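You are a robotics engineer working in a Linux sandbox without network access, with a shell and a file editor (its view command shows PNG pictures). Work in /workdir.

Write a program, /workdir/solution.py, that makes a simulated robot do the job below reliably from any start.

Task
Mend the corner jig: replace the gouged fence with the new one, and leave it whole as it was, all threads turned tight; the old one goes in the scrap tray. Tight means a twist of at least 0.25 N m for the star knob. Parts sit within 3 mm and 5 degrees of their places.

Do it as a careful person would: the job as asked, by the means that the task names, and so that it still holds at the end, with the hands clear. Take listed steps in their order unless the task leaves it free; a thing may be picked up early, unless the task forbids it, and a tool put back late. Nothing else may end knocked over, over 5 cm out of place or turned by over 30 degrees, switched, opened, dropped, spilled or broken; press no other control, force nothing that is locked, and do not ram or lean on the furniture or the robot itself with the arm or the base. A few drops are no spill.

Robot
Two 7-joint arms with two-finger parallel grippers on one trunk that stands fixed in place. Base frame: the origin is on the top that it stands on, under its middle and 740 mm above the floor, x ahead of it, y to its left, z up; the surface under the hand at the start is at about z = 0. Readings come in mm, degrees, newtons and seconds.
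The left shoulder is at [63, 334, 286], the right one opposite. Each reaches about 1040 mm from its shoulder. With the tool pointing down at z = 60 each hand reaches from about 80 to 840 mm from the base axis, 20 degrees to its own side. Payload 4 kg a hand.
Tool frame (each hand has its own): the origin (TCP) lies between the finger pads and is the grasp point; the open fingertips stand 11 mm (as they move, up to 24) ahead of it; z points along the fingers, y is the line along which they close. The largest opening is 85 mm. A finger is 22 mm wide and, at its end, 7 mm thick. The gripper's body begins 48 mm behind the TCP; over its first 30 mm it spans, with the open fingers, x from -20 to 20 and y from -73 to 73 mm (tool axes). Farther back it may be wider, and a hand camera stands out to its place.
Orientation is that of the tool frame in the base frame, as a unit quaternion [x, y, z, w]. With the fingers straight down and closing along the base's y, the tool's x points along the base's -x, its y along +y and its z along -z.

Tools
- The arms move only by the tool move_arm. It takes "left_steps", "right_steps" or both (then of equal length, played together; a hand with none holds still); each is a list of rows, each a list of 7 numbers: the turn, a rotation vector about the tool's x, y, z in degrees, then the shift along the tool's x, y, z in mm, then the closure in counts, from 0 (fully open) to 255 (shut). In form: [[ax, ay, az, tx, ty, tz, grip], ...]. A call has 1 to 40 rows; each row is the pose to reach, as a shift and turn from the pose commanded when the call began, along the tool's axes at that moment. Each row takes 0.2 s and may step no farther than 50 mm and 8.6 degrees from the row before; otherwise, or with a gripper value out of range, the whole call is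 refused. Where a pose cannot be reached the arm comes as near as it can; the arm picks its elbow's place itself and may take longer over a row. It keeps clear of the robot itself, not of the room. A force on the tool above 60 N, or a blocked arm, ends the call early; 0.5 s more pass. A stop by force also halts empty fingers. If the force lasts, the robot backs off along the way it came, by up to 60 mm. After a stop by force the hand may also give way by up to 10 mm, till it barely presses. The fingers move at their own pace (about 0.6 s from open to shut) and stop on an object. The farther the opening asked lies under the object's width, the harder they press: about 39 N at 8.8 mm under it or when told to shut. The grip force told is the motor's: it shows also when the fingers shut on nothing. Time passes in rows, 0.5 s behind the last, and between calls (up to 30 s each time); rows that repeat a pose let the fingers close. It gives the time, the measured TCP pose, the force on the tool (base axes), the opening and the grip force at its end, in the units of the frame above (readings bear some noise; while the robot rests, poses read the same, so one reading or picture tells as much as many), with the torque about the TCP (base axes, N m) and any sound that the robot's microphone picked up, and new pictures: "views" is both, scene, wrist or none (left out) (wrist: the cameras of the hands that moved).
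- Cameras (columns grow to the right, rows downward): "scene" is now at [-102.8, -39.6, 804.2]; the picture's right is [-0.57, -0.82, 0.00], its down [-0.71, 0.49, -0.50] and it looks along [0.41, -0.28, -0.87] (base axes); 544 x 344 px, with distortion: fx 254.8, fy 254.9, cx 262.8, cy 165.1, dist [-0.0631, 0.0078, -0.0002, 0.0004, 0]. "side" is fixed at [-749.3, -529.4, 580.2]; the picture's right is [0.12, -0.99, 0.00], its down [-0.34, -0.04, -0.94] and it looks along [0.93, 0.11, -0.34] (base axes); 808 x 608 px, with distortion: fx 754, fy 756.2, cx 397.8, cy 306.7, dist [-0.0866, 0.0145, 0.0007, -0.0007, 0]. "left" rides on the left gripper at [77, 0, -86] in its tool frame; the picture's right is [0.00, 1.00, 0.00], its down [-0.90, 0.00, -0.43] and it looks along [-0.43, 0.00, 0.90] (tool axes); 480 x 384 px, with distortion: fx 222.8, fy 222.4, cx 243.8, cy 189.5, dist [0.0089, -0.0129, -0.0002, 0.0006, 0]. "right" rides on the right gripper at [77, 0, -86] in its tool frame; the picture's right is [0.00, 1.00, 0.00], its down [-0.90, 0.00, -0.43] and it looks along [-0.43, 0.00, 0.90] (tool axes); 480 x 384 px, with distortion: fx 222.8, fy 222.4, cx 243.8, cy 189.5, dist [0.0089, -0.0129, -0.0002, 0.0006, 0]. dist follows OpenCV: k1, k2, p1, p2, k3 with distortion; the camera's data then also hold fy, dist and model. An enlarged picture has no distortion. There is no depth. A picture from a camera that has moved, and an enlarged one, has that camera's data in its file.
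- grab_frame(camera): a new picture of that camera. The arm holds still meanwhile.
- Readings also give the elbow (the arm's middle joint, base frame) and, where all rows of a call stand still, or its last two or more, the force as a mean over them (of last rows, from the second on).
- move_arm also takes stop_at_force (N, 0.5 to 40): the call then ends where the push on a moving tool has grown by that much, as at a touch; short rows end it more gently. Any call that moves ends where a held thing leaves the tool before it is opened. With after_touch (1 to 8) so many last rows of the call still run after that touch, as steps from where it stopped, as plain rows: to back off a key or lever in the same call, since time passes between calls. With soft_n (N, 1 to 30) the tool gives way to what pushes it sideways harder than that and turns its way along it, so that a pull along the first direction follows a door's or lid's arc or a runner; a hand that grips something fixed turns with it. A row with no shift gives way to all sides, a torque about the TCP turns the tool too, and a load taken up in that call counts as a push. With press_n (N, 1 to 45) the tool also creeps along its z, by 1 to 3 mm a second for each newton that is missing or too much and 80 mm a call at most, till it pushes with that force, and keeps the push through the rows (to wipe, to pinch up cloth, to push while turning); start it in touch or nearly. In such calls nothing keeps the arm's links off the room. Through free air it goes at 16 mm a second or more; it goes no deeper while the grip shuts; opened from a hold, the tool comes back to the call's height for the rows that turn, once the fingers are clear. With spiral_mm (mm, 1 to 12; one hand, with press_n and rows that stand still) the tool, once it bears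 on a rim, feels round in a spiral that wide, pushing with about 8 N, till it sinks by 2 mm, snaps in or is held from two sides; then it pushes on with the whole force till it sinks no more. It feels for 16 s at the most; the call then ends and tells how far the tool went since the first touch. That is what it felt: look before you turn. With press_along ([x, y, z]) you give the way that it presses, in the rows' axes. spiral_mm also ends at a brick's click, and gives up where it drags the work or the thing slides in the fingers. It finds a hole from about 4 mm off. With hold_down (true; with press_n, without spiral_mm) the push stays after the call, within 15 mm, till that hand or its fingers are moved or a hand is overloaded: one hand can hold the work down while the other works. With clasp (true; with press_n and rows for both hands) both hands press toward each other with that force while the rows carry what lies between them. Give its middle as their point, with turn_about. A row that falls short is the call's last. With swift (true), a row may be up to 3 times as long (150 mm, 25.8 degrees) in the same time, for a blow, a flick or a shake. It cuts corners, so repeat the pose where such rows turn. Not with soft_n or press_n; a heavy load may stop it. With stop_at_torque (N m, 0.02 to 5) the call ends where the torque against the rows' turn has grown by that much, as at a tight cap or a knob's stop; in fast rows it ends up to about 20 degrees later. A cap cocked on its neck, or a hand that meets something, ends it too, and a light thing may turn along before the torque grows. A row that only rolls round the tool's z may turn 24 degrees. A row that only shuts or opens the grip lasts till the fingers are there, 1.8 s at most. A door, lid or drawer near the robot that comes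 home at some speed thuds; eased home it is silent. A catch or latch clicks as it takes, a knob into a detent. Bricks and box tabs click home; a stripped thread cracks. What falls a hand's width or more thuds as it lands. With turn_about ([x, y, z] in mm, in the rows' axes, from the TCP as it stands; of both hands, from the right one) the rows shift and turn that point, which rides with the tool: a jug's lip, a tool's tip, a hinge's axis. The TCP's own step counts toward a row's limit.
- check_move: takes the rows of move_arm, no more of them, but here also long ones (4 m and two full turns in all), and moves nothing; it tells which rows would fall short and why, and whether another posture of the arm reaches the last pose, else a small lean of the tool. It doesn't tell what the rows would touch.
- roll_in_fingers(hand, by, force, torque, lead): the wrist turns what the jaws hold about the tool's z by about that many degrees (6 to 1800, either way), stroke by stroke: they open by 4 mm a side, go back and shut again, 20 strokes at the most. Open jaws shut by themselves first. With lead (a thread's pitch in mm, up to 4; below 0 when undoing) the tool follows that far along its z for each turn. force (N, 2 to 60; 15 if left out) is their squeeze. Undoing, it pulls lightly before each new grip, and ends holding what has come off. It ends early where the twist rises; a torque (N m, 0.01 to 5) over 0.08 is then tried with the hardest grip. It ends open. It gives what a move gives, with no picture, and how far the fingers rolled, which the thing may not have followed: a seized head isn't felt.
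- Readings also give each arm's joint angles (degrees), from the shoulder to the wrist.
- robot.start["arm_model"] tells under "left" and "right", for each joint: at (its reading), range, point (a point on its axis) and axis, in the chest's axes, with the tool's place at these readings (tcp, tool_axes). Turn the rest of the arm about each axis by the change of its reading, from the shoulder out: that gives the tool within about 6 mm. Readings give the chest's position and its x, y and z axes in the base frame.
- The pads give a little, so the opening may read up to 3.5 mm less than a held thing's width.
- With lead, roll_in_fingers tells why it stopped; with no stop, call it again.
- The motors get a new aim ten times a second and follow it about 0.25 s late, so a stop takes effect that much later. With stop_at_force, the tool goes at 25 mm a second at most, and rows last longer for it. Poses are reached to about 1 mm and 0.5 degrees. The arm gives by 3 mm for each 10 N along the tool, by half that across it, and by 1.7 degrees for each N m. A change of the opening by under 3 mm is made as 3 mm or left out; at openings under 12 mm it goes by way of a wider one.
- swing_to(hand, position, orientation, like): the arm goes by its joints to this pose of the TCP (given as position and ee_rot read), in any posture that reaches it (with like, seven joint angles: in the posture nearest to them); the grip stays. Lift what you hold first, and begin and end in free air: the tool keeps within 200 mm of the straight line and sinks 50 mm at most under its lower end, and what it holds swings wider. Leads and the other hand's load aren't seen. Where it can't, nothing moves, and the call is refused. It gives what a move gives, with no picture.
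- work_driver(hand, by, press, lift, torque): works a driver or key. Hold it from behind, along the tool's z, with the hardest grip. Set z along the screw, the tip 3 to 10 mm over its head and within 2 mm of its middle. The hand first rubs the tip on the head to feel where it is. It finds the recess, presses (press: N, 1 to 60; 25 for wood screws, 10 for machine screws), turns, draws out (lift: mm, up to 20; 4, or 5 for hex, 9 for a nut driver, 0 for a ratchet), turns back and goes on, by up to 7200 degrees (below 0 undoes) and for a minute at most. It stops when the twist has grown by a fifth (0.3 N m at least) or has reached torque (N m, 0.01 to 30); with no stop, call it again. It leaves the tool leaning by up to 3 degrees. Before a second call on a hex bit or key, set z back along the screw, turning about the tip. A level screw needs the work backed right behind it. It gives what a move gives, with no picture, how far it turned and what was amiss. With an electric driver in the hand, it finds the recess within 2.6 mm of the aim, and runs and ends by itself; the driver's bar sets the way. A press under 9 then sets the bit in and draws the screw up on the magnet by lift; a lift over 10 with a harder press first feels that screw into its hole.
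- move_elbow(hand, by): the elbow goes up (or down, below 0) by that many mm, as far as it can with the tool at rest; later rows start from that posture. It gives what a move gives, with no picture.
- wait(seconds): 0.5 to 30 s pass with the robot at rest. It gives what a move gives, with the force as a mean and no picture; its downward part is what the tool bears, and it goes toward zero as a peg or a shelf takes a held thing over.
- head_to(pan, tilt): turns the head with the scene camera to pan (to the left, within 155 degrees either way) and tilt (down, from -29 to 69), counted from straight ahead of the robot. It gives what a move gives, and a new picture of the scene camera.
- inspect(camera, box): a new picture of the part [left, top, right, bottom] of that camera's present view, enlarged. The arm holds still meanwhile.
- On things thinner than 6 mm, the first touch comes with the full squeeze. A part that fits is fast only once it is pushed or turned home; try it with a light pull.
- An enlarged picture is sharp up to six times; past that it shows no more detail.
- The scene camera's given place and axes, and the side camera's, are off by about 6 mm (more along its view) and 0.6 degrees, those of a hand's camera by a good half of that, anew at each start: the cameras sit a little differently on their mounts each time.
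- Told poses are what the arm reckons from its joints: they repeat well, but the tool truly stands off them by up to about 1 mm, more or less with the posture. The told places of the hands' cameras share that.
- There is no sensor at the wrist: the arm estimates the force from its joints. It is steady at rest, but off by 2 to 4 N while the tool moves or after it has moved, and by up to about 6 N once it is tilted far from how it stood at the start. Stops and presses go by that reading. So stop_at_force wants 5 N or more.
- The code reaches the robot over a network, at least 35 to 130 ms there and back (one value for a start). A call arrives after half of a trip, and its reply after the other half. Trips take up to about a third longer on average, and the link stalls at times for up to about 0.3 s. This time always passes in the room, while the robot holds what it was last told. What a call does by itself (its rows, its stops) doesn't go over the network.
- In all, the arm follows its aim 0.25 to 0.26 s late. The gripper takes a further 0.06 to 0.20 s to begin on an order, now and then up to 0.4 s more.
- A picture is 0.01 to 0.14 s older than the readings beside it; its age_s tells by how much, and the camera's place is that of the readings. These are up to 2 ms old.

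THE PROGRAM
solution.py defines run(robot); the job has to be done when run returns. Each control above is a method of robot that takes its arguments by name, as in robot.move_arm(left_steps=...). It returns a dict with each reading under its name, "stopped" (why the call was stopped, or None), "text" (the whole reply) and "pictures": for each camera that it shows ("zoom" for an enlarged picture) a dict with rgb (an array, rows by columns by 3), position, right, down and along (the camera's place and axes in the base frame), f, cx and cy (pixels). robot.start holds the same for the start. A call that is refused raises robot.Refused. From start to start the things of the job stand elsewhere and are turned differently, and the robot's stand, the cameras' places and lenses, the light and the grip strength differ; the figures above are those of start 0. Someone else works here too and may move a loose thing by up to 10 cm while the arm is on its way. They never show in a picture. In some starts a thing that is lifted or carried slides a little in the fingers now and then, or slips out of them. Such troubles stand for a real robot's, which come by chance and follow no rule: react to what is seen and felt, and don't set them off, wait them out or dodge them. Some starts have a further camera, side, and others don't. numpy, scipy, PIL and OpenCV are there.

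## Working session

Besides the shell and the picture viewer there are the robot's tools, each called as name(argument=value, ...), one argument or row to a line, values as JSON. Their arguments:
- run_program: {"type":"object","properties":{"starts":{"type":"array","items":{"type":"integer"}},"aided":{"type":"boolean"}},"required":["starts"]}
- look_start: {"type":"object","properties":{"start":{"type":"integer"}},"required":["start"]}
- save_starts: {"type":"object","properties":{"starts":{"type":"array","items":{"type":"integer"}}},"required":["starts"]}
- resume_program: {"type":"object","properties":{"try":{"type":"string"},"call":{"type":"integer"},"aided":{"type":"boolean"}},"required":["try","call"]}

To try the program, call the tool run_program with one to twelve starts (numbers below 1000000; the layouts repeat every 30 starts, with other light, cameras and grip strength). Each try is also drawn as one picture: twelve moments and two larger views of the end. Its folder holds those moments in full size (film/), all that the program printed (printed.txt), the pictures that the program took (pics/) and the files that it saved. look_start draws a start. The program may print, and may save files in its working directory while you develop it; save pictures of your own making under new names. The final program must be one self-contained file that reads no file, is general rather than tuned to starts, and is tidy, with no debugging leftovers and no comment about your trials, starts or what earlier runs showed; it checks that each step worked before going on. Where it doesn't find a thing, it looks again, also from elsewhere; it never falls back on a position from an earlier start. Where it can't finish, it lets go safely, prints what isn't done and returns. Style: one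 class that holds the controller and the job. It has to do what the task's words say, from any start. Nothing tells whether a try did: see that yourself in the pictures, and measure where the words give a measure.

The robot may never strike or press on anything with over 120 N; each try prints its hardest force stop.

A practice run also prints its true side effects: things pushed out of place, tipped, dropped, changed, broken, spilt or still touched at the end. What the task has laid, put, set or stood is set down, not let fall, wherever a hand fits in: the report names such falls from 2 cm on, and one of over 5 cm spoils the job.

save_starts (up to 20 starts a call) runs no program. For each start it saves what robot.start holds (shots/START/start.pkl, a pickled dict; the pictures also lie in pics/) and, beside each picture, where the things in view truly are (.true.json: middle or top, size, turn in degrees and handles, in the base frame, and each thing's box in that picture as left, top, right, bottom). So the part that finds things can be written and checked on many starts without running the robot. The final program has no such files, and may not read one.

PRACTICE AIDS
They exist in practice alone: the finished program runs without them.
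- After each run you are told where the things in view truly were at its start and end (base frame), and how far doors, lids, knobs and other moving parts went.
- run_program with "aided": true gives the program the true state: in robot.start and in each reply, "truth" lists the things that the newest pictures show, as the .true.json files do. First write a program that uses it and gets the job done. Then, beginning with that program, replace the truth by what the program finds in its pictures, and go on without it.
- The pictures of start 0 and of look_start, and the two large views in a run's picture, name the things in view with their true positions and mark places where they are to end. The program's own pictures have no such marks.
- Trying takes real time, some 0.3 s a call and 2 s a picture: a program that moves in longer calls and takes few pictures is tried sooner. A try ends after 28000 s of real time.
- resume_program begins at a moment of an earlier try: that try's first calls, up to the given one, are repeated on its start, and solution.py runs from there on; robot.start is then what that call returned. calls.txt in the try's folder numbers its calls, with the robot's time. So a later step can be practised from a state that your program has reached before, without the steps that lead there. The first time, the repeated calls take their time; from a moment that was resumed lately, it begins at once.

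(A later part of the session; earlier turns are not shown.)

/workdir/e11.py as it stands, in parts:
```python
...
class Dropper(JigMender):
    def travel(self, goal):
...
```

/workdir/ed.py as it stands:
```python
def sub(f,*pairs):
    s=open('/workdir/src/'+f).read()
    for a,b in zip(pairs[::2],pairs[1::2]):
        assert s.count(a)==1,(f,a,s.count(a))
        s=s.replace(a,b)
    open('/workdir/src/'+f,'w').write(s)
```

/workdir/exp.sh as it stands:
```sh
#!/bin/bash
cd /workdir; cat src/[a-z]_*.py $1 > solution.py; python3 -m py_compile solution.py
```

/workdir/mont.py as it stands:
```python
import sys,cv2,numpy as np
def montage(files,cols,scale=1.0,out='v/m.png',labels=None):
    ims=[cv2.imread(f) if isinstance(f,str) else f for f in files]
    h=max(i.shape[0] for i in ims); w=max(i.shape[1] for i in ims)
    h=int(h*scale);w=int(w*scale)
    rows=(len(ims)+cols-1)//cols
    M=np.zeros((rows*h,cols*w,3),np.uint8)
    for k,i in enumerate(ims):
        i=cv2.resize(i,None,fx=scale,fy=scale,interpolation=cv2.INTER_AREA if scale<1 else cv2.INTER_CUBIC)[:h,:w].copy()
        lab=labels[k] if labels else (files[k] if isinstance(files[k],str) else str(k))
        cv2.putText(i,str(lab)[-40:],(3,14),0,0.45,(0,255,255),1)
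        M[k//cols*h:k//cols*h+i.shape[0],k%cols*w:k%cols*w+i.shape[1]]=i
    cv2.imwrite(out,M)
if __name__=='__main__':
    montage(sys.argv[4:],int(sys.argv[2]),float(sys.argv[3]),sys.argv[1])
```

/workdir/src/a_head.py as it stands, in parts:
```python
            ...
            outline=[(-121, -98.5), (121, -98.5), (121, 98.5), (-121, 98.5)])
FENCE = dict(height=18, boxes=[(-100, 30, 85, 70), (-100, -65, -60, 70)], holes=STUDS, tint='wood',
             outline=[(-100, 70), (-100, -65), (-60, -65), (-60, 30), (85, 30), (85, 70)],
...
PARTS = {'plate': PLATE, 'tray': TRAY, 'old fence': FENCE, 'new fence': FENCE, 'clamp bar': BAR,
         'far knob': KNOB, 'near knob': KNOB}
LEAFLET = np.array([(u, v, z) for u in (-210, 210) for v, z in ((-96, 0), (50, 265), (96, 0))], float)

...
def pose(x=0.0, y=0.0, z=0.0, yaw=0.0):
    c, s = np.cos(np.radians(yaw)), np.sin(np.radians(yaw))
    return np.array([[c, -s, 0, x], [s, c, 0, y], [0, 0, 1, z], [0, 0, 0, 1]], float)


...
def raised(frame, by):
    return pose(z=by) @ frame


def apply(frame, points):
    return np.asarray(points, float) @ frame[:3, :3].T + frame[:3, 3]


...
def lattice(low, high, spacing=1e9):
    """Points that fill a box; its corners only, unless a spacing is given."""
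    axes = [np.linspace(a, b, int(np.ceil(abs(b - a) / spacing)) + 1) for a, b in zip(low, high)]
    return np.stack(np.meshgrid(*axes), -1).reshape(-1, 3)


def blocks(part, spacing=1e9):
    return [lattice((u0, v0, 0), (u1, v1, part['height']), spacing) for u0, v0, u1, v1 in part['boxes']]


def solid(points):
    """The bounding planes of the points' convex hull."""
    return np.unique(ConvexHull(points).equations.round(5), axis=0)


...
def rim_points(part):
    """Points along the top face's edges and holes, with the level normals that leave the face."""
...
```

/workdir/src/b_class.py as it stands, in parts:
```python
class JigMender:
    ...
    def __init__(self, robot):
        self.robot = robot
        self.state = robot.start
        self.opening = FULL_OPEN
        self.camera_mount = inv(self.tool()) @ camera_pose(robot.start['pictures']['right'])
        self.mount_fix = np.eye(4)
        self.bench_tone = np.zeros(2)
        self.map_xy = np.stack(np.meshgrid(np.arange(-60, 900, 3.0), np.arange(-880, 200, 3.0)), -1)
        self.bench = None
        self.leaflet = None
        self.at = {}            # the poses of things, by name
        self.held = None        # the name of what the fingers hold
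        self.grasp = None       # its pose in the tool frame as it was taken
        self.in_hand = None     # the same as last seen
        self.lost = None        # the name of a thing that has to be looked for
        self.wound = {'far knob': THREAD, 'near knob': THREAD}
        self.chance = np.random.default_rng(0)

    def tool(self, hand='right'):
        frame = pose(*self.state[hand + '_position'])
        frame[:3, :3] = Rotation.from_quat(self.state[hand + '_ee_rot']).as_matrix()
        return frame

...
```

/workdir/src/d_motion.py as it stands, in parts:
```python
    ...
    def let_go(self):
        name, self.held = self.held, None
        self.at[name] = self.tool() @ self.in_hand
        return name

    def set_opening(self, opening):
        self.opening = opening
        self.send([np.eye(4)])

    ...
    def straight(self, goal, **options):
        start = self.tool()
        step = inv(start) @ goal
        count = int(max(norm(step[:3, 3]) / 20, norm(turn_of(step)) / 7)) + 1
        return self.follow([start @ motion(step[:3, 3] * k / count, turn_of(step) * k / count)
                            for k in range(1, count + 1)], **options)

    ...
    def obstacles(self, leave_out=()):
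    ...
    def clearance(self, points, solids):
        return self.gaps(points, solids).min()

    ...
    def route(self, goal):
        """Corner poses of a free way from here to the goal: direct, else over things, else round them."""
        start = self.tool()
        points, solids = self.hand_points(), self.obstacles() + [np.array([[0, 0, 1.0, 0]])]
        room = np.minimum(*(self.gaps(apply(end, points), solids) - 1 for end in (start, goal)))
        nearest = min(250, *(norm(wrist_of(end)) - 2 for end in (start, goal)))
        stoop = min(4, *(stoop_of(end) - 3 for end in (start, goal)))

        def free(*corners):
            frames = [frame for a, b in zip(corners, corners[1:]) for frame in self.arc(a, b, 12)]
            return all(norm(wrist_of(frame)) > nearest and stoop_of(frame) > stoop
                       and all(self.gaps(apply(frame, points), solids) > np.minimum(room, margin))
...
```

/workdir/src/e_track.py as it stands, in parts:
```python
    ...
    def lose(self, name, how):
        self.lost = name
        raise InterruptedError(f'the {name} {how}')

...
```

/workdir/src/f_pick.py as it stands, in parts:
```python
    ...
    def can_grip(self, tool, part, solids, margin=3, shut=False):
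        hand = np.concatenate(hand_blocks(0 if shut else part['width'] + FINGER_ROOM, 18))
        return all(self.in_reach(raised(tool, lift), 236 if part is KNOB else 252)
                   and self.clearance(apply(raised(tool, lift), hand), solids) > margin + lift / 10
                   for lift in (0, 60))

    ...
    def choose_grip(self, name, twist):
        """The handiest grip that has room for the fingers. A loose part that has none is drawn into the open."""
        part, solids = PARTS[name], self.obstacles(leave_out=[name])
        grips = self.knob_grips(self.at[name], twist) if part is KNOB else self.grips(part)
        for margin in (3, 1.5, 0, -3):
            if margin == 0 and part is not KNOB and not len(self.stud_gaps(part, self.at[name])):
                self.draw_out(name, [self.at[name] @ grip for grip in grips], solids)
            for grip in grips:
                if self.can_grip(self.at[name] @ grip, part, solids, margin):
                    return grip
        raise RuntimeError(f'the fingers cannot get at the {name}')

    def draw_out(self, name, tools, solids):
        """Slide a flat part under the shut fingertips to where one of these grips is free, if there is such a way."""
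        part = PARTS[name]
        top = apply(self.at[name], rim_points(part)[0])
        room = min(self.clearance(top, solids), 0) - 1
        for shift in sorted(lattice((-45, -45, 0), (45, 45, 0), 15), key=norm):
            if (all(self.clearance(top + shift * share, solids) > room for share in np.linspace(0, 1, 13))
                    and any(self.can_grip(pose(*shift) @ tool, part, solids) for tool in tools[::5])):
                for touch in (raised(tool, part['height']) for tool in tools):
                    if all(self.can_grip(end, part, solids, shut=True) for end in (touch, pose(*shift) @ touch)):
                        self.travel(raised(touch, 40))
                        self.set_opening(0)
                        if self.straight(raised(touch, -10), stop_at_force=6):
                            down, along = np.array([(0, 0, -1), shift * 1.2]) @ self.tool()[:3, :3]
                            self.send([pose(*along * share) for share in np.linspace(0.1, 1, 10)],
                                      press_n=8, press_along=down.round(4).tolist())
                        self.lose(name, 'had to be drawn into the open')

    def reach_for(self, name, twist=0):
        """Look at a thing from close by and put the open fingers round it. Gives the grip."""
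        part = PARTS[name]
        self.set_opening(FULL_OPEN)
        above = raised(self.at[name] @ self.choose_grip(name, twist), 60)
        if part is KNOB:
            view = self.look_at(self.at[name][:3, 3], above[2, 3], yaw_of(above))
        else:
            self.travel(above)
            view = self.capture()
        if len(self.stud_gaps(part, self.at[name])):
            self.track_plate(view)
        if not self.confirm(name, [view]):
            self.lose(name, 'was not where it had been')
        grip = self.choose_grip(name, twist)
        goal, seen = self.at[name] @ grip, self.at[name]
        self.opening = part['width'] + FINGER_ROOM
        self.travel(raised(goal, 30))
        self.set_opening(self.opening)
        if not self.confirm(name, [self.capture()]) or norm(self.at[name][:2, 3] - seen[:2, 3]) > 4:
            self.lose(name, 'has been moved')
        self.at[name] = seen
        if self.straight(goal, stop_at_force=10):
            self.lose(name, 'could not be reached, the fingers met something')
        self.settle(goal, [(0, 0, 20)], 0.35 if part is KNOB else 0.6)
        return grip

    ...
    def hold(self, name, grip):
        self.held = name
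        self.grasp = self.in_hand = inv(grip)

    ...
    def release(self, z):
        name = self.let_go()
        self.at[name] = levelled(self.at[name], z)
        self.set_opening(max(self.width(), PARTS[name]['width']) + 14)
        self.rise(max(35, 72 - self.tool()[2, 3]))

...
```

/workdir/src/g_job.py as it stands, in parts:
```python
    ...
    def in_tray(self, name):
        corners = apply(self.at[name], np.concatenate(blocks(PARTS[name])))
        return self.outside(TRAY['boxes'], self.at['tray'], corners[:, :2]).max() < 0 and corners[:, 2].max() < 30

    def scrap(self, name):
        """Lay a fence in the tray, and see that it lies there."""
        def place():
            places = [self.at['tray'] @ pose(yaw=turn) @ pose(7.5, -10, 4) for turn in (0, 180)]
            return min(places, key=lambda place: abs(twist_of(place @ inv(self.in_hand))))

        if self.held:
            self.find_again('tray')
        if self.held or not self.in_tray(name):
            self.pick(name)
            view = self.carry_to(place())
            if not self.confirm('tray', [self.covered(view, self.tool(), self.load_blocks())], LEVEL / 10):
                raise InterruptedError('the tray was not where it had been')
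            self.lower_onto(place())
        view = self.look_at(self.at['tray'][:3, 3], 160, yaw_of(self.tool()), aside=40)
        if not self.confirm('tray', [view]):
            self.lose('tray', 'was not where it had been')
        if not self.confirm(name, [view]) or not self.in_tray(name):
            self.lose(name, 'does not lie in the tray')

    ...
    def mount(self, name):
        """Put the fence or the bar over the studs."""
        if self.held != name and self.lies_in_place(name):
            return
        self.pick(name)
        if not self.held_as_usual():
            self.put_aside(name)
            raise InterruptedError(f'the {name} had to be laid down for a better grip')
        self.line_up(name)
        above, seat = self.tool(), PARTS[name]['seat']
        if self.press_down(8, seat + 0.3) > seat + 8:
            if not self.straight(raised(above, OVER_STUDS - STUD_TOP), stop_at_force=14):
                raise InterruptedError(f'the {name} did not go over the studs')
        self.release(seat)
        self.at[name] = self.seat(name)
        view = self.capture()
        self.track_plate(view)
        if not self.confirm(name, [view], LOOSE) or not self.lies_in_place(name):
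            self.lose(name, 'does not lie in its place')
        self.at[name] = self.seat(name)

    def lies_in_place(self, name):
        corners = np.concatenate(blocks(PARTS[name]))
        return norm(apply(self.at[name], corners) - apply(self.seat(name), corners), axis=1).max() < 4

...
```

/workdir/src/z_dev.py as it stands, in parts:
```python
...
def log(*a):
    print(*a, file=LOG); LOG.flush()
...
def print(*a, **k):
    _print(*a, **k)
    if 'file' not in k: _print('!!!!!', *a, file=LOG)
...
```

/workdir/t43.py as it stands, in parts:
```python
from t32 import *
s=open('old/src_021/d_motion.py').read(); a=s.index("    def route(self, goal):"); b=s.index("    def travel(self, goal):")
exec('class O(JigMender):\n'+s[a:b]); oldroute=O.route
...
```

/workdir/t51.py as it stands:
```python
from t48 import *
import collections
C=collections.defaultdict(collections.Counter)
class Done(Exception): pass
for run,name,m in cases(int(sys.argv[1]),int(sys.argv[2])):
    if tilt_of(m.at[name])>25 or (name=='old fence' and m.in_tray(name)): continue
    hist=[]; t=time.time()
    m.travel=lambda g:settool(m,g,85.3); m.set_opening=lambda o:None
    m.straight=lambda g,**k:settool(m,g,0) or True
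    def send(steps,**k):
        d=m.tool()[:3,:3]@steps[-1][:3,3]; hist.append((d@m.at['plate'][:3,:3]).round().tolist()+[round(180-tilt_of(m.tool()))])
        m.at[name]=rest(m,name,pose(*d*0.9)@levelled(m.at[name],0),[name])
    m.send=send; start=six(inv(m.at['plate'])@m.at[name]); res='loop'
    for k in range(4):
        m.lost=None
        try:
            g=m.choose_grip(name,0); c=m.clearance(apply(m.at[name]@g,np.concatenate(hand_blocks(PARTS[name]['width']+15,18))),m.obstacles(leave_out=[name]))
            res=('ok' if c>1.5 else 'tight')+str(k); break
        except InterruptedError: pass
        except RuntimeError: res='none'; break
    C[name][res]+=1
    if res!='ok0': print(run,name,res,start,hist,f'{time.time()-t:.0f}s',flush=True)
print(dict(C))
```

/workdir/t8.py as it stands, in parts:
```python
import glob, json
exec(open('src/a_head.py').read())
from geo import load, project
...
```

```bash
cd /workdir && python3 - <<'E'
from ed import sub
sub('a_head.py', "FENCE = dict(height=18,",
"""TRAY_WALLS = dict(height=35, boxes=[(-123, -100, -113, 100), (113, -100, 123, 100),
                                    (-123, -100, 123, -90), (-123, 90, 123, 100)])
FENCE = dict(height=18,""",
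"LEAFLET = np.array(", "BENCH = np.array([[0, 0, 1.0, 0]])  # as a solid\nLEAFLET = np.array(")
sub('d_motion.py', "self.obstacles() + [np.array([[0, 0, 1.0, 0]])]", "self.obstacles() + [BENCH]")
sub('b_class.py', "        self.lost = None  ", "        self.laid = None        # the name of what was last set down, until the next thing is taken\n        self.lost = None  ")
sub('f_pick.py', '''        part, solids = PARTS[name], self.obstacles(leave_out=[name])
        grips = self.knob''', '''        part, walls = PARTS[name], [solid(apply(self.at['tray'], wall)) for wall in blocks(TRAY_WALLS)]
        solids = self.obstacles(leave_out=[name, 'tray']) + walls + [BENCH]
        grips = self.knob''',
'''        self.held = name
''', '''        self.held, self.laid = name, None
''',
'''        name = self.let_go()
        self.at[name] = levelled''', '''        name = self.laid = self.let_go()
        self.at[name] = levelled''')
sub('g_job.py', "        if self.held or not self.in_tray(name):", "        if self.laid != name or not self.in_tray(name):",
"        if self.held != name and self.lies_in_place(name):", "        if self.laid == name and self.lies_in_place(name):")
E
sed -i "s/ or (name=='old fence' and m.in_tray(name))//; s/m.obstacles(leave_out=\[name\]))$/m.obstacles(leave_out=[name,'tray']))/" t51.py
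(timeout 560 python3 t51.py 4 2 > v/a.txt &) ; timeout 560 python3 t51.py 4 1; sleep 5; cat v/a.txt
```

```text
024_start61 old fence ok1 [282.42  24.79   4.    -1.29   0.  ] [[13.0, -13.0, 0.0, 0]] 1s
022_start32 clamp bar ok1 [-22.94  28.69  25.14   0.35   7.43] [[13.0, 13.0, -0.0, 7]] 1s
024_start64 old fence ok1 [274.1   29.92   4.     0.38   0.  ] [[-0.0, -25.0, -0.0, 0]] 1s
024_start66 clamp bar ok1 [-59.81  37.65   8.7   -1.3   10.36] [[-13.0, -13.0, -0.0, 10]] 0s
024_start66 clamp bar ok2 [-27.23  26.73  17.    -2.42   0.  ] [[-25.0, 0.0, -0.0, 0], [-25.0, 0.0, 0.0, 10]] 1s
024_start69 old fence ok1 [286.5   15.61   4.     1.07   0.  ] [[13.0, -13.0, -0.0, 0]] 1s
021_start10 old fence ok1 [280.6   25.94   4.     2.94   0.  ] [[13.0, -13.0, 0.0, 0]] 1s
021_start12 clamp bar ok2 [-31.39  30.52  17.     0.48   0.  ] [[-25.0, -0.0, 0.0, 0], [-13.0, 13.0, 0.0, 10]] 1s
021_start18 old fence ok1 [279.41  20.17   4.     1.23   0.  ] [[13.0, -13.0, -0.0, 0]] 1s
021_start20 clamp bar ok2 [-26.19  29.49  17.    -0.96   0.  ] [[-25.0, 0.0, 0.0, 0], [-25.0, 0.0, -0.0, 10]] 1s
022_start25 clamp bar ok1 [-54.48  42.1   13.03  -5.54   7.45] [[-13.0, 13.0, 0.0, 7]] 1s
{'clamp bar': Counter({'ok0': 96, 'ok1': 3, 'ok2': 3}), 'old fence': Counter({'ok0': 99, 'ok1': 5}), 'new fence': Counter({'ok0': 102})}
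022_start32 clamp bar ok1 [-46.28  45.94   0.     0.25   0.  ] [[-25.0, 0.0, -0.0, 0]] 1s
021_start5 old fence ok1 [275.52  20.4    4.     1.     0.  ] [[13.0, -13.0, -0.0, 0]] 1s
024_start66 clamp bar ok2 [-40.85  42.44   7.68  -2.54   7.02] [[-13.0, 13.0, 0.0, 7], [-13.0, -13.0, -0.0, 0]] 1s
021_start12 clamp bar ok1 [-46.64  46.49   0.     0.06   0.  ] [[-25.0, -0.0, -0.0, 0]] 1s
024_start43 clamp bar ok1 [-33.17   9.21  26.23   9.44  10.95] [[-13.0, -13.0, -0.0, 11]] 1s
024_start43 clamp bar ok1 [-36.65  10.12  26.23   7.98  10.95] [[-13.0, -13.0, -0.0, 11]] 0s
021_start18 clamp bar ok1 [-56.05  39.5    8.7    0.12  10.36] [[-13.0, -13.0, -0.0, 10]] 0s
021_start20 clamp bar ok2 [-30.82  33.12  17.     1.12   0.  ] [[-13.0, 13.0, -0.0, 0], [-13.0, 13.0, -0.0, 7]] 1s
021_start20 clamp bar loop [-55.03  50.81   0.    -1.4    0.  ] [[-13.0, -13.0, 0.0, 0], [13.0, 13.0, 0.0, 8], [-13.0, -13.0, -0.0, 0], [13.0, 13.0, 0.0, 8]] 2s
021_start20 clamp bar ok1 [-13.65  30.31  25.14   0.48   7.43] [[13.0, 13.0, 0.0, 7]] 1s
021_start21 clamp bar ok1 [-53.18  51.94   0.    -4.87   0.  ] [[-13.0, 13.0, -0.0, 0]] 1s
021_start21 clamp bar ok2 [-27.42  35.74  17.    -2.01   0.  ] [[-13.0, 13.0, 0.0, 0], [13.0, 13.0, -0.0, 7]] 1s
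021_start21 clamp bar ok1 [-30.32  15.68  26.23   0.65  10.95] [[-25.0, 0.0, -0.0, 11]] 1s
021_start22 clamp bar ok1 [-48.24  39.21   8.7    2.71  10.36] [[-25.0, 0.0, -0.0, 10]] 1s
021_start22 old fence ok1 [287.09  24.72   4.     0.37   0.  ] [[13.0, -13.0, 0.0, 0]] 1s
022_start25 clamp bar ok1 [-31.37  21.14  26.23  -1.62  10.95] [[-25.0, -0.0, 0.0, 11]] 1s
022_start27 clamp bar ok2 [-28.27  34.69  17.     2.77   0.  ] [[-13.0, 13.0, 0.0, 0], [13.0, 13.0, 0.0, 7]] 1s
```

```bash
cd /workdir && python3 - <<'E'
from ed import sub
s=open('src/f_pick.py').read(); a=s.index("    def draw_out("); b=s.index("    def reach_for(")
s=s[:a]+'''    def draw_out(self, name, tools, solids):
        """Slide a flat part under the shut fingertips to where one of these grips is free, if there is such a way."""
        part = PARTS[name]
        top = apply(self.at[name], rim_points(part)[0])
        room = min(self.clearance(top, solids), 0) - 1
        shifts = (shift for shift in sorted(lattice((-54, -54, 0), (54, 54, 0), 18), key=norm)
                  if all(self.clearance(top + shift * share, solids) > room for share in np.linspace(0, 1, 15))
                  and any(self.can_grip(pose(*shift * 0.7) @ tool, part, solids) for tool in tools[::5]))
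        for shift in shifts:
            for touch in (raised(tool, part['height']) for tool in tools):
                if all(self.can_grip(end, part, solids, shut=True) for end in (touch, pose(*shift) @ touch)):
                    self.travel(raised(touch, 40))
                    self.set_opening(0)
                    if self.straight(raised(touch, -10), stop_at_force=6):
                        down, along = np.array([(0, 0, -1), shift]) @ self.tool()[:3, :3]
                        self.send([pose(*along * share) for share in np.linspace(0.1, 1, 10)],
                                  press_n=8, press_along=down.round(4).tolist())
                    self.lose(name, 'had to be drawn into the open')

'''+s[b:]
open('src/f_pick.py','w').write(s)
E
(timeout 400 python3 t51.py 4 2 > v/a.txt &) ; timeout 400 python3 t51.py 4 3 | grep -v " ok[12] "; sleep 20; grep -v " ok[12] " v/a.txt; ./exp.sh e11.py
```

```text
{'clamp bar': Counter({'ok0': 88, 'ok1': 12, 'ok2': 4}), 'old fence': Counter({'ok0': 97, 'ok1': 3}), 'new fence': Counter({'ok0': 102})}
{'clamp bar': Counter({'ok0': 87, 'ok1': 12, 'ok2': 4}), 'old fence': Counter({'ok0': 100, 'ok1': 2}), 'new fence': Counter({'ok0': 104})}
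```

run_program(
  starts=[2,3,10,29,15,22,18,20,21,27,12,6],
  aided=true,
)

```text
start 2: the program ran to its end; ended at 918 s after 557 calls; force stops 0; side effects: none; picture: runs/027_start2/film.png
truly, at the start (base frame, mm): new fence middle [188.0, -44.0, 9.0], turned 138.0 degrees; clamp bar middle [356.0, -367.0, 40.0], turned -45.0 degrees; star knob middle [434.0, -379.0, 59.0], turned -45.0 degrees; star knob middle [278.0, -347.0, 59.0], turned -45.0 degrees; gouged fence middle [358.0, -381.0, 26.0], turned -45.0 degrees; scrap tray top [573.0, -572.0, 4.0], turned -45.0 degrees; jig leaflet middle [535.0, -111.0, 133.0], turned -46.0 degrees; jig plate middle [361.0, -388.0, 26.0], turned -45.0 degrees; scrap tray middle [573.0, -572.0, 18.0], turned -45.0 degrees
truly, at the end (base frame, mm): new fence middle [357.0, -380.0, 26.0], turned -45.0 degrees; clamp bar middle [356.0, -365.0, 40.0], turned -45.0 degrees; star knob middle [434.0, -377.0, 59.0], turned 50.0 degrees; star knob middle [277.0, -346.0, 59.0], turned 51.0 degrees; gouged fence middle [569.0, -577.0, 13.0], turned -45.0 degrees; scrap tray top [573.0, -572.0, 4.0], turned -45.0 degrees; jig plate middle [361.0, -387.0, 26.0], turned -45.0 degrees; jig leaflet middle [535.0, -111.0, 133.0], turned -46.0 degrees; scrap tray middle [573.0, -572.0, 18.0], turned -45.0 degrees
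the old fence was dropped on purpose; trying again
the new fence was dropped on purpose; trying again
the new fence slipped out of the fingers; trying again
The jig is mended and the gouged fence is in the scrap tray.

start 3: the program ran to its end; ended at 1022 s after 611 calls; force stops 0; side effects: none; picture: runs/027_start3/film.png
truly, at the start (base frame, mm): new fence middle [199.0, -126.0, 9.0], turned -30.0 degrees; clamp bar middle [356.0, -367.0, 40.0], turned -45.0 degrees; star knob middle [434.0, -379.0, 59.0], turned -45.0 degrees; star knob middle [278.0, -347.0, 59.0], turned -45.0 degrees; gouged fence middle [358.0, -381.0, 26.0], turned -45.0 degrees; scrap tray top [573.0, -572.0, 4.0], turned -45.0 degrees; jig plate middle [361.0, -388.0, 26.0], turned -45.0 degrees; scrap tray middle [573.0, -572.0, 18.0], turned -45.0 degrees; jig leaflet middle [600.0, -244.0, 133.0], turned -48.0 degrees
truly, at the end (base frame, mm): new fence middle [358.0, -382.0, 26.0], turned -44.0 degrees; clamp bar middle [356.0, -368.0, 40.0], turned -44.0 degrees; star knob middle [435.0, -378.0, 59.0], turned 175.0 degrees; star knob middle [278.0, -350.0, 59.0], turned 56.0 degrees; gouged fence middle [567.0, -576.0, 13.0], turned -45.0 degrees; scrap tray top [573.0, -572.0, 4.0], turned -45.0 degrees; jig plate middle [362.0, -389.0, 26.0], turned -44.0 degrees; jig leaflet middle [600.0, -244.0, 133.0], turned -48.0 degrees; scrap tray middle [573.0, -572.0, 18.0], turned -45.0 degrees
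the clamp bar was dropped on purpose; trying again
the old fence was dropped on purpose; trying again
the new fence has been moved; trying again
the new fence was dropped on purpose; trying again
the clamp bar was dropped on purpose; trying again
the clamp bar had to be laid down for a better grip; trying again
The jig is mended and the gouged fence is in the scrap tray.

start 10: the program ran to its end; ended at 1003 s after 597 calls; force stops 0; side effects: none; picture: runs/027_start10/film.png
truly, at the start (base frame, mm): new fence middle [186.0, -195.0, 9.0], turned -85.0 degrees; clamp bar middle [356.0, -367.0, 40.0], turned -45.0 degrees; star knob middle [434.0, -379.0, 59.0], turned -45.0 degrees; star knob middle [278.0, -347.0, 59.0], turned -45.0 degrees; gouged fence middle [358.0, -381.0, 26.0], turned -45.0 degrees; scrap tray top [573.0, -572.0, 4.0], turned -45.0 degrees; jig plate middle [361.0, -388.0, 26.0], turned -45.0 degrees; jig leaflet middle [614.0, -271.0, 133.0], turned -41.0 degrees; scrap tray middle [573.0, -572.0, 18.0], turned -45.0 degrees
truly, at the end (base frame, mm): new fence middle [358.0, -381.0, 26.0], turned -45.0 degrees; clamp bar middle [356.0, -367.0, 40.0], turned -45.0 degrees; star knob middle [434.0, -379.0, 59.0], turned 57.0 degrees; star knob middle [278.0, -348.0, 59.0], turned 0.0 degrees; gouged fence middle [569.0, -576.0, 13.0], turned -45.0 degrees; scrap tray top [573.0, -572.0, 4.0], turned -45.0 degrees; jig plate middle [361.0, -389.0, 26.0], turned -45.0 degrees; jig leaflet middle [614.0, -271.0, 133.0], turned -41.0 degrees; scrap tray middle [573.0, -572.0, 18.0], turned -45.0 degrees
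the clamp bar was dropped on purpose; trying again
the old fence was dropped on purpose; trying again
the new fence had to be laid down for a better grip; trying again
the new fence was dropped on purpose; trying again
the clamp bar was dropped on purpose; trying again
The jig is mended and the gouged fence is in the scrap tray.

start 29: the program ran to its end; ended at 954 s after 568 calls; force stops 0; side effects: none; picture: runs/027_start29/film.png
truly, at the start (base frame, mm): new fence middle [234.0, -171.0, 9.0], turned -59.0 degrees; clamp bar middle [356.0, -367.0, 40.0], turned -45.0 degrees; star knob middle [434.0, -379.0, 59.0], turned -45.0 degrees; star knob middle [278.0, -347.0, 59.0], turned -45.0 degrees; gouged fence middle [358.0, -381.0, 26.0], turned -45.0 degrees; scrap tray top [573.0, -572.0, 4.0], turned -45.0 degrees; jig plate middle [361.0, -388.0, 26.0], turned -45.0 degrees; jig leaflet middle [568.0, -182.0, 133.0], turned -53.0 degrees; scrap tray middle [573.0, -572.0, 18.0], turned -45.0 degrees
truly, at the end (base frame, mm): new fence middle [358.0, -382.0, 26.0], turned -45.0 degrees; clamp bar middle [357.0, -367.0, 40.0], turned -45.0 degrees; star knob middle [434.0, -380.0, 59.0], turned 58.0 degrees; star knob middle [278.0, -349.0, 59.0], turned -9.0 degrees; gouged fence middle [572.0, -579.0, 13.0], turned -45.0 degrees; scrap tray top [573.0, -572.0, 4.0], turned -45.0 degrees; jig plate middle [362.0, -389.0, 26.0], turned -45.0 degrees; jig leaflet middle [568.0, -182.0, 133.0], turned -53.0 degrees; scrap tray middle [573.0, -572.0, 18.0], turned -45.0 degrees
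the clamp bar was dropped on purpose; trying again
the old fence was dropped on purpose; trying again
the new fence was dropped on purpose; trying again
the clamp bar was dropped on purpose; trying again
The jig is mended and the gouged fence is in the scrap tray.

start 15: the program ran to its end; ended at 1018 s after 614 calls; force stops 0; side effects: none; picture: runs/027_start15/film.png
truly, at the start (base frame, mm): new fence middle [168.0, -146.0, 9.0], turned -133.0 degrees; clamp bar middle [356.0, -367.0, 40.0], turned -45.0 degrees; star knob middle [434.0, -379.0, 59.0], turned -45.0 degrees; star knob middle [278.0, -347.0, 59.0], turned -45.0 degrees; gouged fence middle [358.0, -381.0, 26.0], turned -45.0 degrees; scrap tray top [573.0, -572.0, 4.0], turned -45.0 degrees; scrap tray middle [573.0, -572.0, 18.0], turned -45.0 degrees; jig plate middle [361.0, -388.0, 26.0], turned -45.0 degrees; jig leaflet middle [548.0, -166.0, 133.0], turned -39.0 degrees
truly, at the end (base frame, mm): new fence middle [357.0, -383.0, 26.0], turned -45.0 degrees; clamp bar middle [355.0, -368.0, 40.0], turned -45.0 degrees; star knob middle [433.0, -380.0, 59.0], turned 54.0 degrees; star knob middle [276.0, -349.0, 59.0], turned 58.0 degrees; gouged fence middle [573.0, -581.0, 13.0], turned -45.0 degrees; scrap tray top [574.0, -573.0, 4.0], turned -45.0 degrees; jig plate middle [360.0, -390.0, 26.0], turned -45.0 degrees; jig leaflet middle [548.0, -166.0, 133.0], turned -39.0 degrees; scrap tray middle [574.0, -573.0, 18.0], turned -45.0 degrees
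the clamp bar was dropped on purpose; trying again
the old fence was dropped on purpose; trying again
the new fence had to be laid down for a better grip; trying again
the new fence was dropped on purpose; trying again
the clamp bar was dropped on purpose; trying again
the clamp bar had to be drawn into the open; trying again
the clamp bar had to be laid down for a better grip; trying again
The jig is mended and the gouged fence is in the scrap tray.

start 22: the program ran to its end; ended at 1018 s after 605 calls; force stops 0; side effects: none; picture: runs/027_start22/film.png
truly, at the start (base frame, mm): new fence middle [241.0, -137.0, 9.0], turned -57.0 degrees; clamp bar middle [427.0, -437.0, 40.0], turned -45.0 degrees; star knob middle [505.0, -450.0, 59.0], turned -45.0 degrees; star knob middle [349.0, -418.0, 59.0], turned -45.0 degrees; gouged fence middle [428.0, -452.0, 26.0], turned -45.0 degrees; scrap tray top [644.0, -643.0, 4.0], turned -45.0 degrees; jig plate middle [432.0, -459.0, 26.0], turned -45.0 degrees; scrap tray middle [644.0, -643.0, 18.0], turned -45.0 degrees; jig leaflet middle [682.0, -348.0, 133.0], turned -52.0 degrees
truly, at the end (base frame, mm): new fence middle [428.0, -452.0, 26.0], turned -45.0 degrees; clamp bar middle [426.0, -437.0, 40.0], turned -45.0 degrees; star knob middle [504.0, -450.0, 59.0], turned 176.0 degrees; star knob middle [348.0, -418.0, 59.0], turned 48.0 degrees; gouged fence middle [645.0, -652.0, 13.0], turned -45.0 degrees; scrap tray top [644.0, -643.0, 4.0], turned -45.0 degrees; jig plate middle [431.0, -459.0, 26.0], turned -45.0 degrees; jig leaflet middle [682.0, -348.0, 133.0], turned -52.0 degrees; scrap tray middle [644.0, -643.0, 18.0], turned -45.0 degrees
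the clamp bar was dropped on purpose; trying again
the old fence was dropped on purpose; trying again
the new fence was dropped on purpose; trying again
the new fence had to be drawn into the open; trying again
the new fence had to be drawn into the open; trying again
the new fence had to be laid down for a better grip; trying again
the clamp bar was dropped on purpose; trying again
The jig is mended and the gouged fence is in the scrap tray.

start 18: the program ran to its end; ended at 930 s after 563 calls; force stops 0; side effects: none; picture: runs/027_start18/film.png
truly, at the start (base frame, mm): new fence middle [175.0, -45.0, 9.0], turned -147.0 degrees; clamp bar middle [356.0, -367.0, 40.0], turned -45.0 degrees; star knob middle [434.0, -379.0, 59.0], turned -45.0 degrees; star knob middle [278.0, -347.0, 59.0], turned -45.0 degrees; gouged fence middle [358.0, -381.0, 26.0], turned -45.0 degrees; scrap tray top [573.0, -572.0, 4.0], turned -45.0 degrees; jig leaflet middle [591.0, -165.0, 133.0], turned -46.0 degrees; scrap tray middle [573.0, -572.0, 18.0], turned -45.0 degrees; jig plate middle [361.0, -388.0, 26.0], turned -45.0 degrees
truly, at the end (base frame, mm): new fence middle [357.0, -381.0, 26.0], turned -45.0 degrees; clamp bar middle [356.0, -367.0, 40.0], turned -45.0 degrees; star knob middle [433.0, -379.0, 59.0], turned 60.0 degrees; star knob middle [277.0, -348.0, 59.0], turned 57.0 degrees; gouged fence middle [573.0, -581.0, 13.0], turned -45.0 degrees; scrap tray top [573.0, -572.0, 4.0], turned -45.0 degrees; jig plate middle [361.0, -388.0, 26.0], turned -45.0 degrees; jig leaflet middle [592.0, -164.0, 133.0], turned -46.0 degrees; scrap tray middle [573.0, -572.0, 18.0], turned -45.0 degrees
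the old fence was dropped on purpose; trying again
the new fence had to be laid down for a better grip; trying again
the new fence was dropped on purpose; trying again
The jig is mended and the gouged fence is in the scrap tray.

start 20: the program ran to its end; ended at 900 s after 546 calls; force stops 0; side effects: none; picture: runs/027_start20/film.png
truly, at the start (base frame, mm): new fence middle [185.0, -132.0, 9.0], turned 64.0 degrees; clamp bar middle [356.0, -367.0, 40.0], turned -45.0 degrees; star knob middle [434.0, -379.0, 59.0], turned -45.0 degrees; star knob middle [278.0, -347.0, 59.0], turned -45.0 degrees; gouged fence middle [358.0, -381.0, 26.0], turned -45.0 degrees; scrap tray top [573.0, -572.0, 4.0], turned -45.0 degrees; jig leaflet middle [520.0, -113.0, 133.0], turned -44.0 degrees; scrap tray middle [573.0, -572.0, 18.0], turned -45.0 degrees; jig plate middle [361.0, -388.0, 26.0], turned -45.0 degrees
truly, at the end (base frame, mm): new fence middle [358.0, -381.0, 26.0], turned -44.0 degrees; clamp bar middle [355.0, -367.0, 40.0], turned -44.0 degrees; star knob middle [433.0, -378.0, 59.0], turned 56.0 degrees; star knob middle [277.0, -348.0, 59.0], turned 62.0 degrees; gouged fence middle [576.0, -582.0, 13.0], turned -45.0 degrees; scrap tray top [573.0, -572.0, 4.0], turned -45.0 degrees; jig plate middle [361.0, -388.0, 26.0], turned -44.0 degrees; jig leaflet middle [520.0, -113.0, 133.0], turned -44.0 degrees; scrap tray middle [573.0, -572.0, 18.0], turned -45.0 degrees
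the old fence was dropped on purpose; trying again
the new fence had to be laid down for a better grip; trying again
the new fence was dropped on purpose; trying again
The jig is mended and the gouged fence is in the scrap tray.

start 21: the program ran to its end; ended at 879 s after 525 calls; force stops 0; side effects: none; picture: runs/027_start21/film.png
truly, at the start (base frame, mm): new fence middle [150.0, -124.0, 9.0], turned -3.0 degrees; clamp bar middle [356.0, -367.0, 40.0], turned -45.0 degrees; star knob middle [434.0, -379.0, 59.0], turned -45.0 degrees; star knob middle [278.0, -347.0, 59.0], turned -45.0 degrees; gouged fence middle [358.0, -381.0, 26.0], turned -45.0 degrees; scrap tray top [573.0, -572.0, 4.0], turned -45.0 degrees; jig plate middle [361.0, -388.0, 26.0], turned -45.0 degrees; scrap tray middle [573.0, -572.0, 18.0], turned -45.0 degrees; jig leaflet middle [556.0, -191.0, 133.0], turned -48.0 degrees
truly, at the end (base frame, mm): new fence middle [357.0, -381.0, 26.0], turned -44.0 degrees; clamp bar middle [356.0, -366.0, 40.0], turned -44.0 degrees; star knob middle [434.0, -378.0, 59.0], turned 58.0 degrees; star knob middle [277.0, -347.0, 59.0], turned 7.0 degrees; gouged fence middle [571.0, -580.0, 13.0], turned -45.0 degrees; scrap tray top [573.0, -572.0, 4.0], turned -45.0 degrees; jig plate middle [361.0, -388.0, 26.0], turned -45.0 degrees; jig leaflet middle [556.0, -191.0, 133.0], turned -48.0 degrees; scrap tray middle [573.0, -572.0, 18.0], turned -45.0 degrees
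the old fence was dropped on purpose; trying again
the new fence was dropped on purpose; trying again
The jig is mended and the gouged fence is in the scrap tray.

start 27: the program ran to its end; ended at 991 s after 586 calls; force stops 0; side effects: none; picture: runs/027_start27/film.png
truly, at the start (base frame, mm): new fence middle [243.0, -65.0, 9.0], turned 42.0 degrees; clamp bar middle [356.0, -367.0, 40.0], turned -45.0 degrees; star knob middle [434.0, -379.0, 59.0], turned -45.0 degrees; star knob middle [278.0, -347.0, 59.0], turned -45.0 degrees; gouged fence middle [358.0, -381.0, 26.0], turned -45.0 degrees; scrap tray top [573.0, -572.0, 4.0], turned -45.0 degrees; jig plate middle [361.0, -388.0, 26.0], turned -45.0 degrees; scrap tray middle [573.0, -572.0, 18.0], turned -45.0 degrees; jig leaflet middle [646.0, -267.0, 133.0], turned -49.0 degrees
truly, at the end (base frame, mm): new fence middle [358.0, -381.0, 26.0], turned -45.0 degrees; clamp bar middle [356.0, -367.0, 40.0], turned -45.0 degrees; star knob middle [434.0, -379.0, 59.0], turned 170.0 degrees; star knob middle [278.0, -347.0, 59.0], turned 67.0 degrees; gouged fence middle [570.0, -576.0, 13.0], turned -45.0 degrees; scrap tray top [574.0, -572.0, 4.0], turned -45.0 degrees; jig plate middle [361.0, -388.0, 26.0], turned -45.0 degrees; jig leaflet middle [646.0, -267.0, 133.0], turned -49.0 degrees; scrap tray middle [574.0, -572.0, 18.0], turned -45.0 degrees
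the old fence was dropped on purpose; trying again
the new fence was dropped on purpose; trying again
the near knob has been moved; trying again
The jig is mended and the gouged fence is in the scrap tray.

start 12: the program ran to its end; ended at 973 s after 557 calls; force stops 0; side effects: none; picture: runs/027_start12/film.png
truly, at the start (base frame, mm): new fence middle [152.0, -140.0, 9.0], turned 136.0 degrees; clamp bar middle [356.0, -367.0, 40.0], turned -45.0 degrees; star knob middle [434.0, -379.0, 59.0], turned -45.0 degrees; star knob middle [278.0, -347.0, 59.0], turned -45.0 degrees; gouged fence middle [358.0, -381.0, 26.0], turned -45.0 degrees; scrap tray top [573.0, -572.0, 4.0], turned -45.0 degrees; scrap tray middle [573.0, -572.0, 18.0], turned -45.0 degrees; jig plate middle [361.0, -388.0, 26.0], turned -45.0 degrees; jig leaflet middle [633.0, -277.0, 133.0], turned -55.0 degrees
truly, at the end (base frame, mm): new fence middle [358.0, -382.0, 26.0], turned -45.0 degrees; clamp bar middle [356.0, -368.0, 40.0], turned -45.0 degrees; star knob middle [434.0, -380.0, 59.0], turned 57.0 degrees; star knob middle [278.0, -348.0, 59.0], turned 61.0 degrees; gouged fence middle [570.0, -577.0, 13.0], turned -45.0 degrees; scrap tray top [573.0, -572.0, 4.0], turned -45.0 degrees; jig plate middle [361.0, -389.0, 26.0], turned -45.0 degrees; jig leaflet middle [633.0, -277.0, 133.0], turned -55.0 degrees; scrap tray middle [573.0, -572.0, 18.0], turned -45.0 degrees
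the old fence was dropped on purpose; trying again
the new fence was dropped on purpose; trying again
the new fence had to be laid down for a better grip; trying again
the far knob was not where it had been; trying again
The jig is mended and the gouged fence is in the scrap tray.

start 6: the program ran to its end; ended at 938 s after 560 calls; force stops 0; side effects: none; picture: runs/027_start6/film.png
truly, at the start (base frame, mm): new fence middle [166.0, -113.0, 9.0], turned -154.0 degrees; clamp bar middle [356.0, -367.0, 40.0], turned -45.0 degrees; star knob middle [434.0, -379.0, 59.0], turned -45.0 degrees; star knob middle [278.0, -347.0, 59.0], turned -45.0 degrees; gouged fence middle [358.0, -381.0, 26.0], turned -45.0 degrees; scrap tray top [573.0, -572.0, 4.0], turned -45.0 degrees; jig leaflet middle [583.0, -192.0, 133.0], turned -51.0 degrees; scrap tray middle [573.0, -572.0, 18.0], turned -45.0 degrees; jig plate middle [361.0, -388.0, 26.0], turned -45.0 degrees
truly, at the end (base frame, mm): new fence middle [358.0, -381.0, 26.0], turned -45.0 degrees; clamp bar middle [356.0, -366.0, 40.0], turned -45.0 degrees; star knob middle [434.0, -378.0, 59.0], turned 55.0 degrees; star knob middle [278.0, -347.0, 59.0], turned 66.0 degrees; gouged fence middle [568.0, -575.0, 13.0], turned -45.0 degrees; scrap tray top [573.0, -572.0, 4.0], turned -45.0 degrees; jig plate middle [361.0, -388.0, 26.0], turned -45.0 degrees; jig leaflet middle [583.0, -192.0, 133.0], turned -51.0 degrees; scrap tray middle [573.0, -572.0, 18.0], turned -45.0 degrees
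the old fence was dropped on purpose; trying again
the new fence had to be laid down for a better grip; trying again
the new fence was dropped on purpose; trying again
the far knob was not where it had been; trying again
The jig is mended and the gouged fence is in the scrap tray.
```

```bash
cd /workdir && python3 - <<'E'
import re,glob
for f in sorted(glob.glob('runs/027_*/log.txt')):
    out=[];n=0;tr=[]
    L=open(f).read().split('\n')
    for i,l in enumerate(L):
        m=re.match(r'#(\d+)',l)
        if m:n=int(m.group(1))
        if 'TRUTH star knob' in l: tr=eval(l.split('star knob')[1])
        m=re.match(r'\s+confirm (\w+) knob centre \[(.*?)\] \[(.*?)\] share ([\d.]+)',l)
        if m:
            c=[float(x) for x in m.group(2).split()]
            if c[2]<20:
                t=min(tr,key=lambda t:abs(t[0]-c[0])+abs(t[1]-c[1]))
                out.append(f'{n}:{m.group(1)[0]}{m.group(4)}({c[0]-t[0]:+.1f},{c[1]-t[1]:+.1f})')
    print(f[5:-8],*out)
E
```

```text
027_start10 406:n0.98(-0.3,-0.1) 409:n0.88(+0.3,-1.0) 501:f0.98(+0.1,+0.8) 504:f0.88(+0.7,-0.2)
027_start12 372:n1.00(+0.4,+0.5) 375:n0.83(+0.8,-0.0) 456:f0.00(-9.4,+82.9) 462:f0.94(+1.0,+0.9) 467:f1.00(+0.6,+0.4) 470:f0.90(+0.7,-0.4)
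027_start15 439:n0.98(-0.2,-0.5) 442:n0.81(+0.6,-1.3) 525:f1.00(+0.0,-0.4) 528:f0.79(+0.2,-1.3)
027_start18 383:n1.00(+0.8,+0.0) 386:n0.88(+1.5,-0.7) 473:f1.00(+0.1,-0.3) 476:f0.92(+0.7,-0.6)
027_start2 382:n1.00(+0.0,+0.2) 385:n0.88(+0.8,-0.8) 468:f1.00(-0.2,-0.2) 471:f0.90(+0.7,-0.8)
027_start20 363:n0.98(-0.0,-0.2) 366:n0.92(+0.5,-1.1) 457:f0.98(-0.4,-0.2) 460:f0.92(+0.6,-1.0)
027_start21 349:n1.00(-1.2,-0.1) 352:n0.88(-0.4,-0.8) 436:f0.98(-0.2,-0.1) 439:f0.88(+0.2,-1.2)
027_start22 433:n1.00(+0.6,+0.7) 436:n0.85(+1.1,+0.2) 518:f1.00(+0.5,+0.5) 521:f0.90(+1.0,-0.1)
027_start27 397:n1.00(+0.1,-0.2) 400:n0.00(-41.9,+43.8) 406:n0.93(+0.8,+0.5) 411:n1.00(-0.0,+0.8) 414:n0.85(+0.8,-0.2) 500:f1.00(+0.7,+0.0) 503:f0.88(+1.4,-0.9)
027_start29 390:n0.98(-0.6,-0.4) 393:n0.83(+0.2,-1.1) 477:f1.00(-0.6,-0.3) 480:f0.90(+0.2,-0.6)
027_start3 430:n1.00(+1.0,-0.2) 433:n0.90(+2.2,-1.1) 520:f1.00(+1.5,+0.8) 523:f0.92(+2.2,-0.3)
027_start6 377:n1.00(-0.3,-0.8) 380:n0.85(+0.4,-1.1) 463:f0.17(-9.9,+79.5) 469:f1.00(-0.3,+0.3) 474:f1.00(-0.4,-0.1) 477:f0.92(+0.2,-0.3)
```

```bash
cd /workdir && for s in 12 6 27; do echo == $s; awk '/===== tighten the near/{p=1} p' runs/027_start$s/log.txt | grep -B2 -A1 -E "knob (has been|was not)" | cut -c1-200;  awk '/===== scrap/{p=1} p' runs/027_start$s/log.txt | grep "TRUTH star" | grep ", 14.0," | head -12 | cut -c1-120; done; python3 mont.py v/m.png 3 0.5 runs/027_start12/fit_{456,462,467}_confirm.jpg runs/027_start27/fit_{400,406,411}_confirm.jpg runs/027_start6/fit_{463,469,474}_confirm.jpg
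```

```text
== 12
#456 grab_frame
   confirm far knob centre [ 446.64 -664.12   14.  ] [15.06  0.  ] share 0.00 
!!!!! the far knob was not where it had been; trying again
#457 t773 move 1x [  0.   -0.   -0.   -0.    0.  -18.4   0. ]  -> [ 391.9 -609.6  116.1] h134.7 l0.2 F [-0.7, 1.3, -0.7] w 85.1 J [-41  30  -1 105  -6] 
      TRUTH star knob [(456.0, -747.0, 14.0, 15.0, 0), (403.0, -621.0, 58.0, 15.0, 0)]
      TRUTH star knob [(456.0, -747.0, 14.0, 15.0, 0), (340.0, -413.0, 89.0, 131.0, 0)]
      TRUTH star knob [(456.0, -747.0, 14.0, 15.0, 0), (278.0, -349.0, 88.0, -175.0, 1)]
      TRUTH star knob [(456.0, -747.0, 14.0, 15.0, 0), (278.0, -349.0, 73.0, -175.0, 0)]
      TRUTH star knob [(456.0, -747.0, 14.0, 15.0, 0), (278.0, -349.0, 65.0, -175.0, 0)]
      TRUTH star knob [(456.0, -747.0, 14.0, 15.0, 0), (278.0, -349.0, 65.0, 5.0, 0)]
      TRUTH star knob [(456.0, -747.0, 14.0, 15.0, 0), (278.0, -349.0, 64.0, -115.0, 0)]
      TRUTH star knob [(456.0, -747.0, 14.0, 15.0, 0), (278.0, -349.0, 64.0, 125.0, 0)]
      TRUTH star knob [(456.0, -747.0, 14.0, 15.0, 0), (278.0, -349.0, 63.0, 5.0, 0)]
      TRUTH star knob [(456.0, -747.0, 14.0, 15.0, 0), (278.0, -349.0, 63.0, -115.0, 0)]
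      TRUTH star knob [(456.0, -747.0, 14.0, 15.0, 0), (278.0, -349.0, 63.0, 125.0, 0)]
      TRUTH star knob [(456.0, -747.0, 14.0, 15.0, 0), (278.0, -349.0, 62.0, 5.0, 0)]
== 6
#463 grab_frame
   confirm far knob centre [ 444.05 -664.46   14.  ] [65.23  0.  ] share 0.17 
!!!!! the far knob was not where it had been; trying again
#464 t752 move 1x [ -0.    0.    0.    0.    0.  -17.8   0. ]  -> [ 390.2 -610.8  115.8] h134.8 l0.3 F [-0.2, 2.1, 1.9] w 85.3 J [-40  30   1 105  -4] 
      TRUTH star knob [(454.0, -744.0, 14.0, 13.0, 0), (401.0, -624.0, 14.0, 14.0, 0)]
      TRUTH star knob [(454.0, -744.0, 14.0, 13.0, 0), (401.0, -623.0, 58.0, 14.0, 0)]
      TRUTH star knob [(454.0, -744.0, 14.0, 13.0, 0), (345.0, -419.0, 89.0, 132.0, 0)]
      TRUTH star knob [(454.0, -744.0, 14.0, 13.0, 0), (278.0, -349.0, 89.0, -165.0, 1)]
      TRUTH star knob [(454.0, -744.0, 14.0, 13.0, 0), (277.0, -348.0, 74.0, -165.0, 0)]
      TRUTH star knob [(454.0, -744.0, 14.0, 13.0, 0), (278.0, -349.0, 74.0, -165.0, 0)]
      TRUTH star knob [(454.0, -744.0, 14.0, 13.0, 0), (277.0, -348.0, 74.0, -165.0, 0)]
      TRUTH star knob [(454.0, -744.0, 14.0, 13.0, 0), (277.0, -348.0, 65.0, -165.0, 0)]
      TRUTH star knob [(454.0, -744.0, 14.0, 13.0, 0), (277.0, -348.0, 65.0, 15.0, 0)]
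      TRUTH star knob [(454.0, -744.0, 14.0, 13.0, 0), (277.0, -348.0, 64.0, -105.0, 0)]
      TRUTH star knob [(454.0, -744.0, 14.0, 13.0, 0), (277.0, -348.0, 64.0, 135.0, 0)]
      TRUTH star knob [(454.0, -744.0, 14.0, 13.0, 0), (277.0, -348.0, 63.0, 15.0, 0)]
== 27
#400 grab_frame
   confirm near knob centre [ 403.06 -621.18   14.  ] [15.41  0.  ] share 0.00 
!!!!! the near knob has been moved; trying again
#401 t629 move 3x [ -0.   -0.    0.    0.1  -0.  -48.2 106. ]  -> [ 403.9 -620.9  115.9] h135.7 l0.2 F [0.0, -0.7, -1.3] w 49.1 J [-29  32  17 102   8] 
      TRUTH star knob [(445.0, -665.0, 14.0, 135.0, 0), (335.0, -581.0, 14.0, 15.0, 0)]
      TRUTH star knob [(445.0, -665.0, 14.0, 135.0, 0), (335.0, -580.0, 14.0, 15.0, 0)]
      TRUTH star knob [(445.0, -665.0, 14.0, 135.0, 0), (336.0, -581.0, 59.0, 15.0, 0)]
      TRUTH star knob [(445.0, -665.0, 14.0, 135.0, 0), (319.0, -412.0, 89.0, 133.0, 0)]
      TRUTH star knob [(445.0, -665.0, 14.0, 135.0, 0), (278.0, -347.0, 89.0, -165.0, 0)]
      TRUTH star knob [(445.0, -665.0, 14.0, 135.0, 0), (277.0, -347.0, 74.0, -165.0, 0)]
      TRUTH star knob [(445.0, -665.0, 14.0, 135.0, 0), (278.0, -347.0, 74.0, -165.0, 1)]
      TRUTH star knob [(445.0, -665.0, 14.0, 135.0, 0), (278.0, -347.0, 74.0, -165.0, 0)]
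      TRUTH star knob [(445.0, -665.0, 14.0, 135.0, 0), (278.0, -348.0, 65.0, -165.0, 0)]
      TRUTH star knob [(445.0, -665.0, 14.0, 135.0, 0), (278.0, -347.0, 65.0, 15.0, 0)]
      TRUTH star knob [(445.0, -665.0, 14.0, 135.0, 0), (278.0, -348.0, 65.0, 15.0, 0)]
      TRUTH star knob [(445.0, -665.0, 14.0, 135.0, 0), (278.0, -347.0, 65.0, 15.0, 0)]
```

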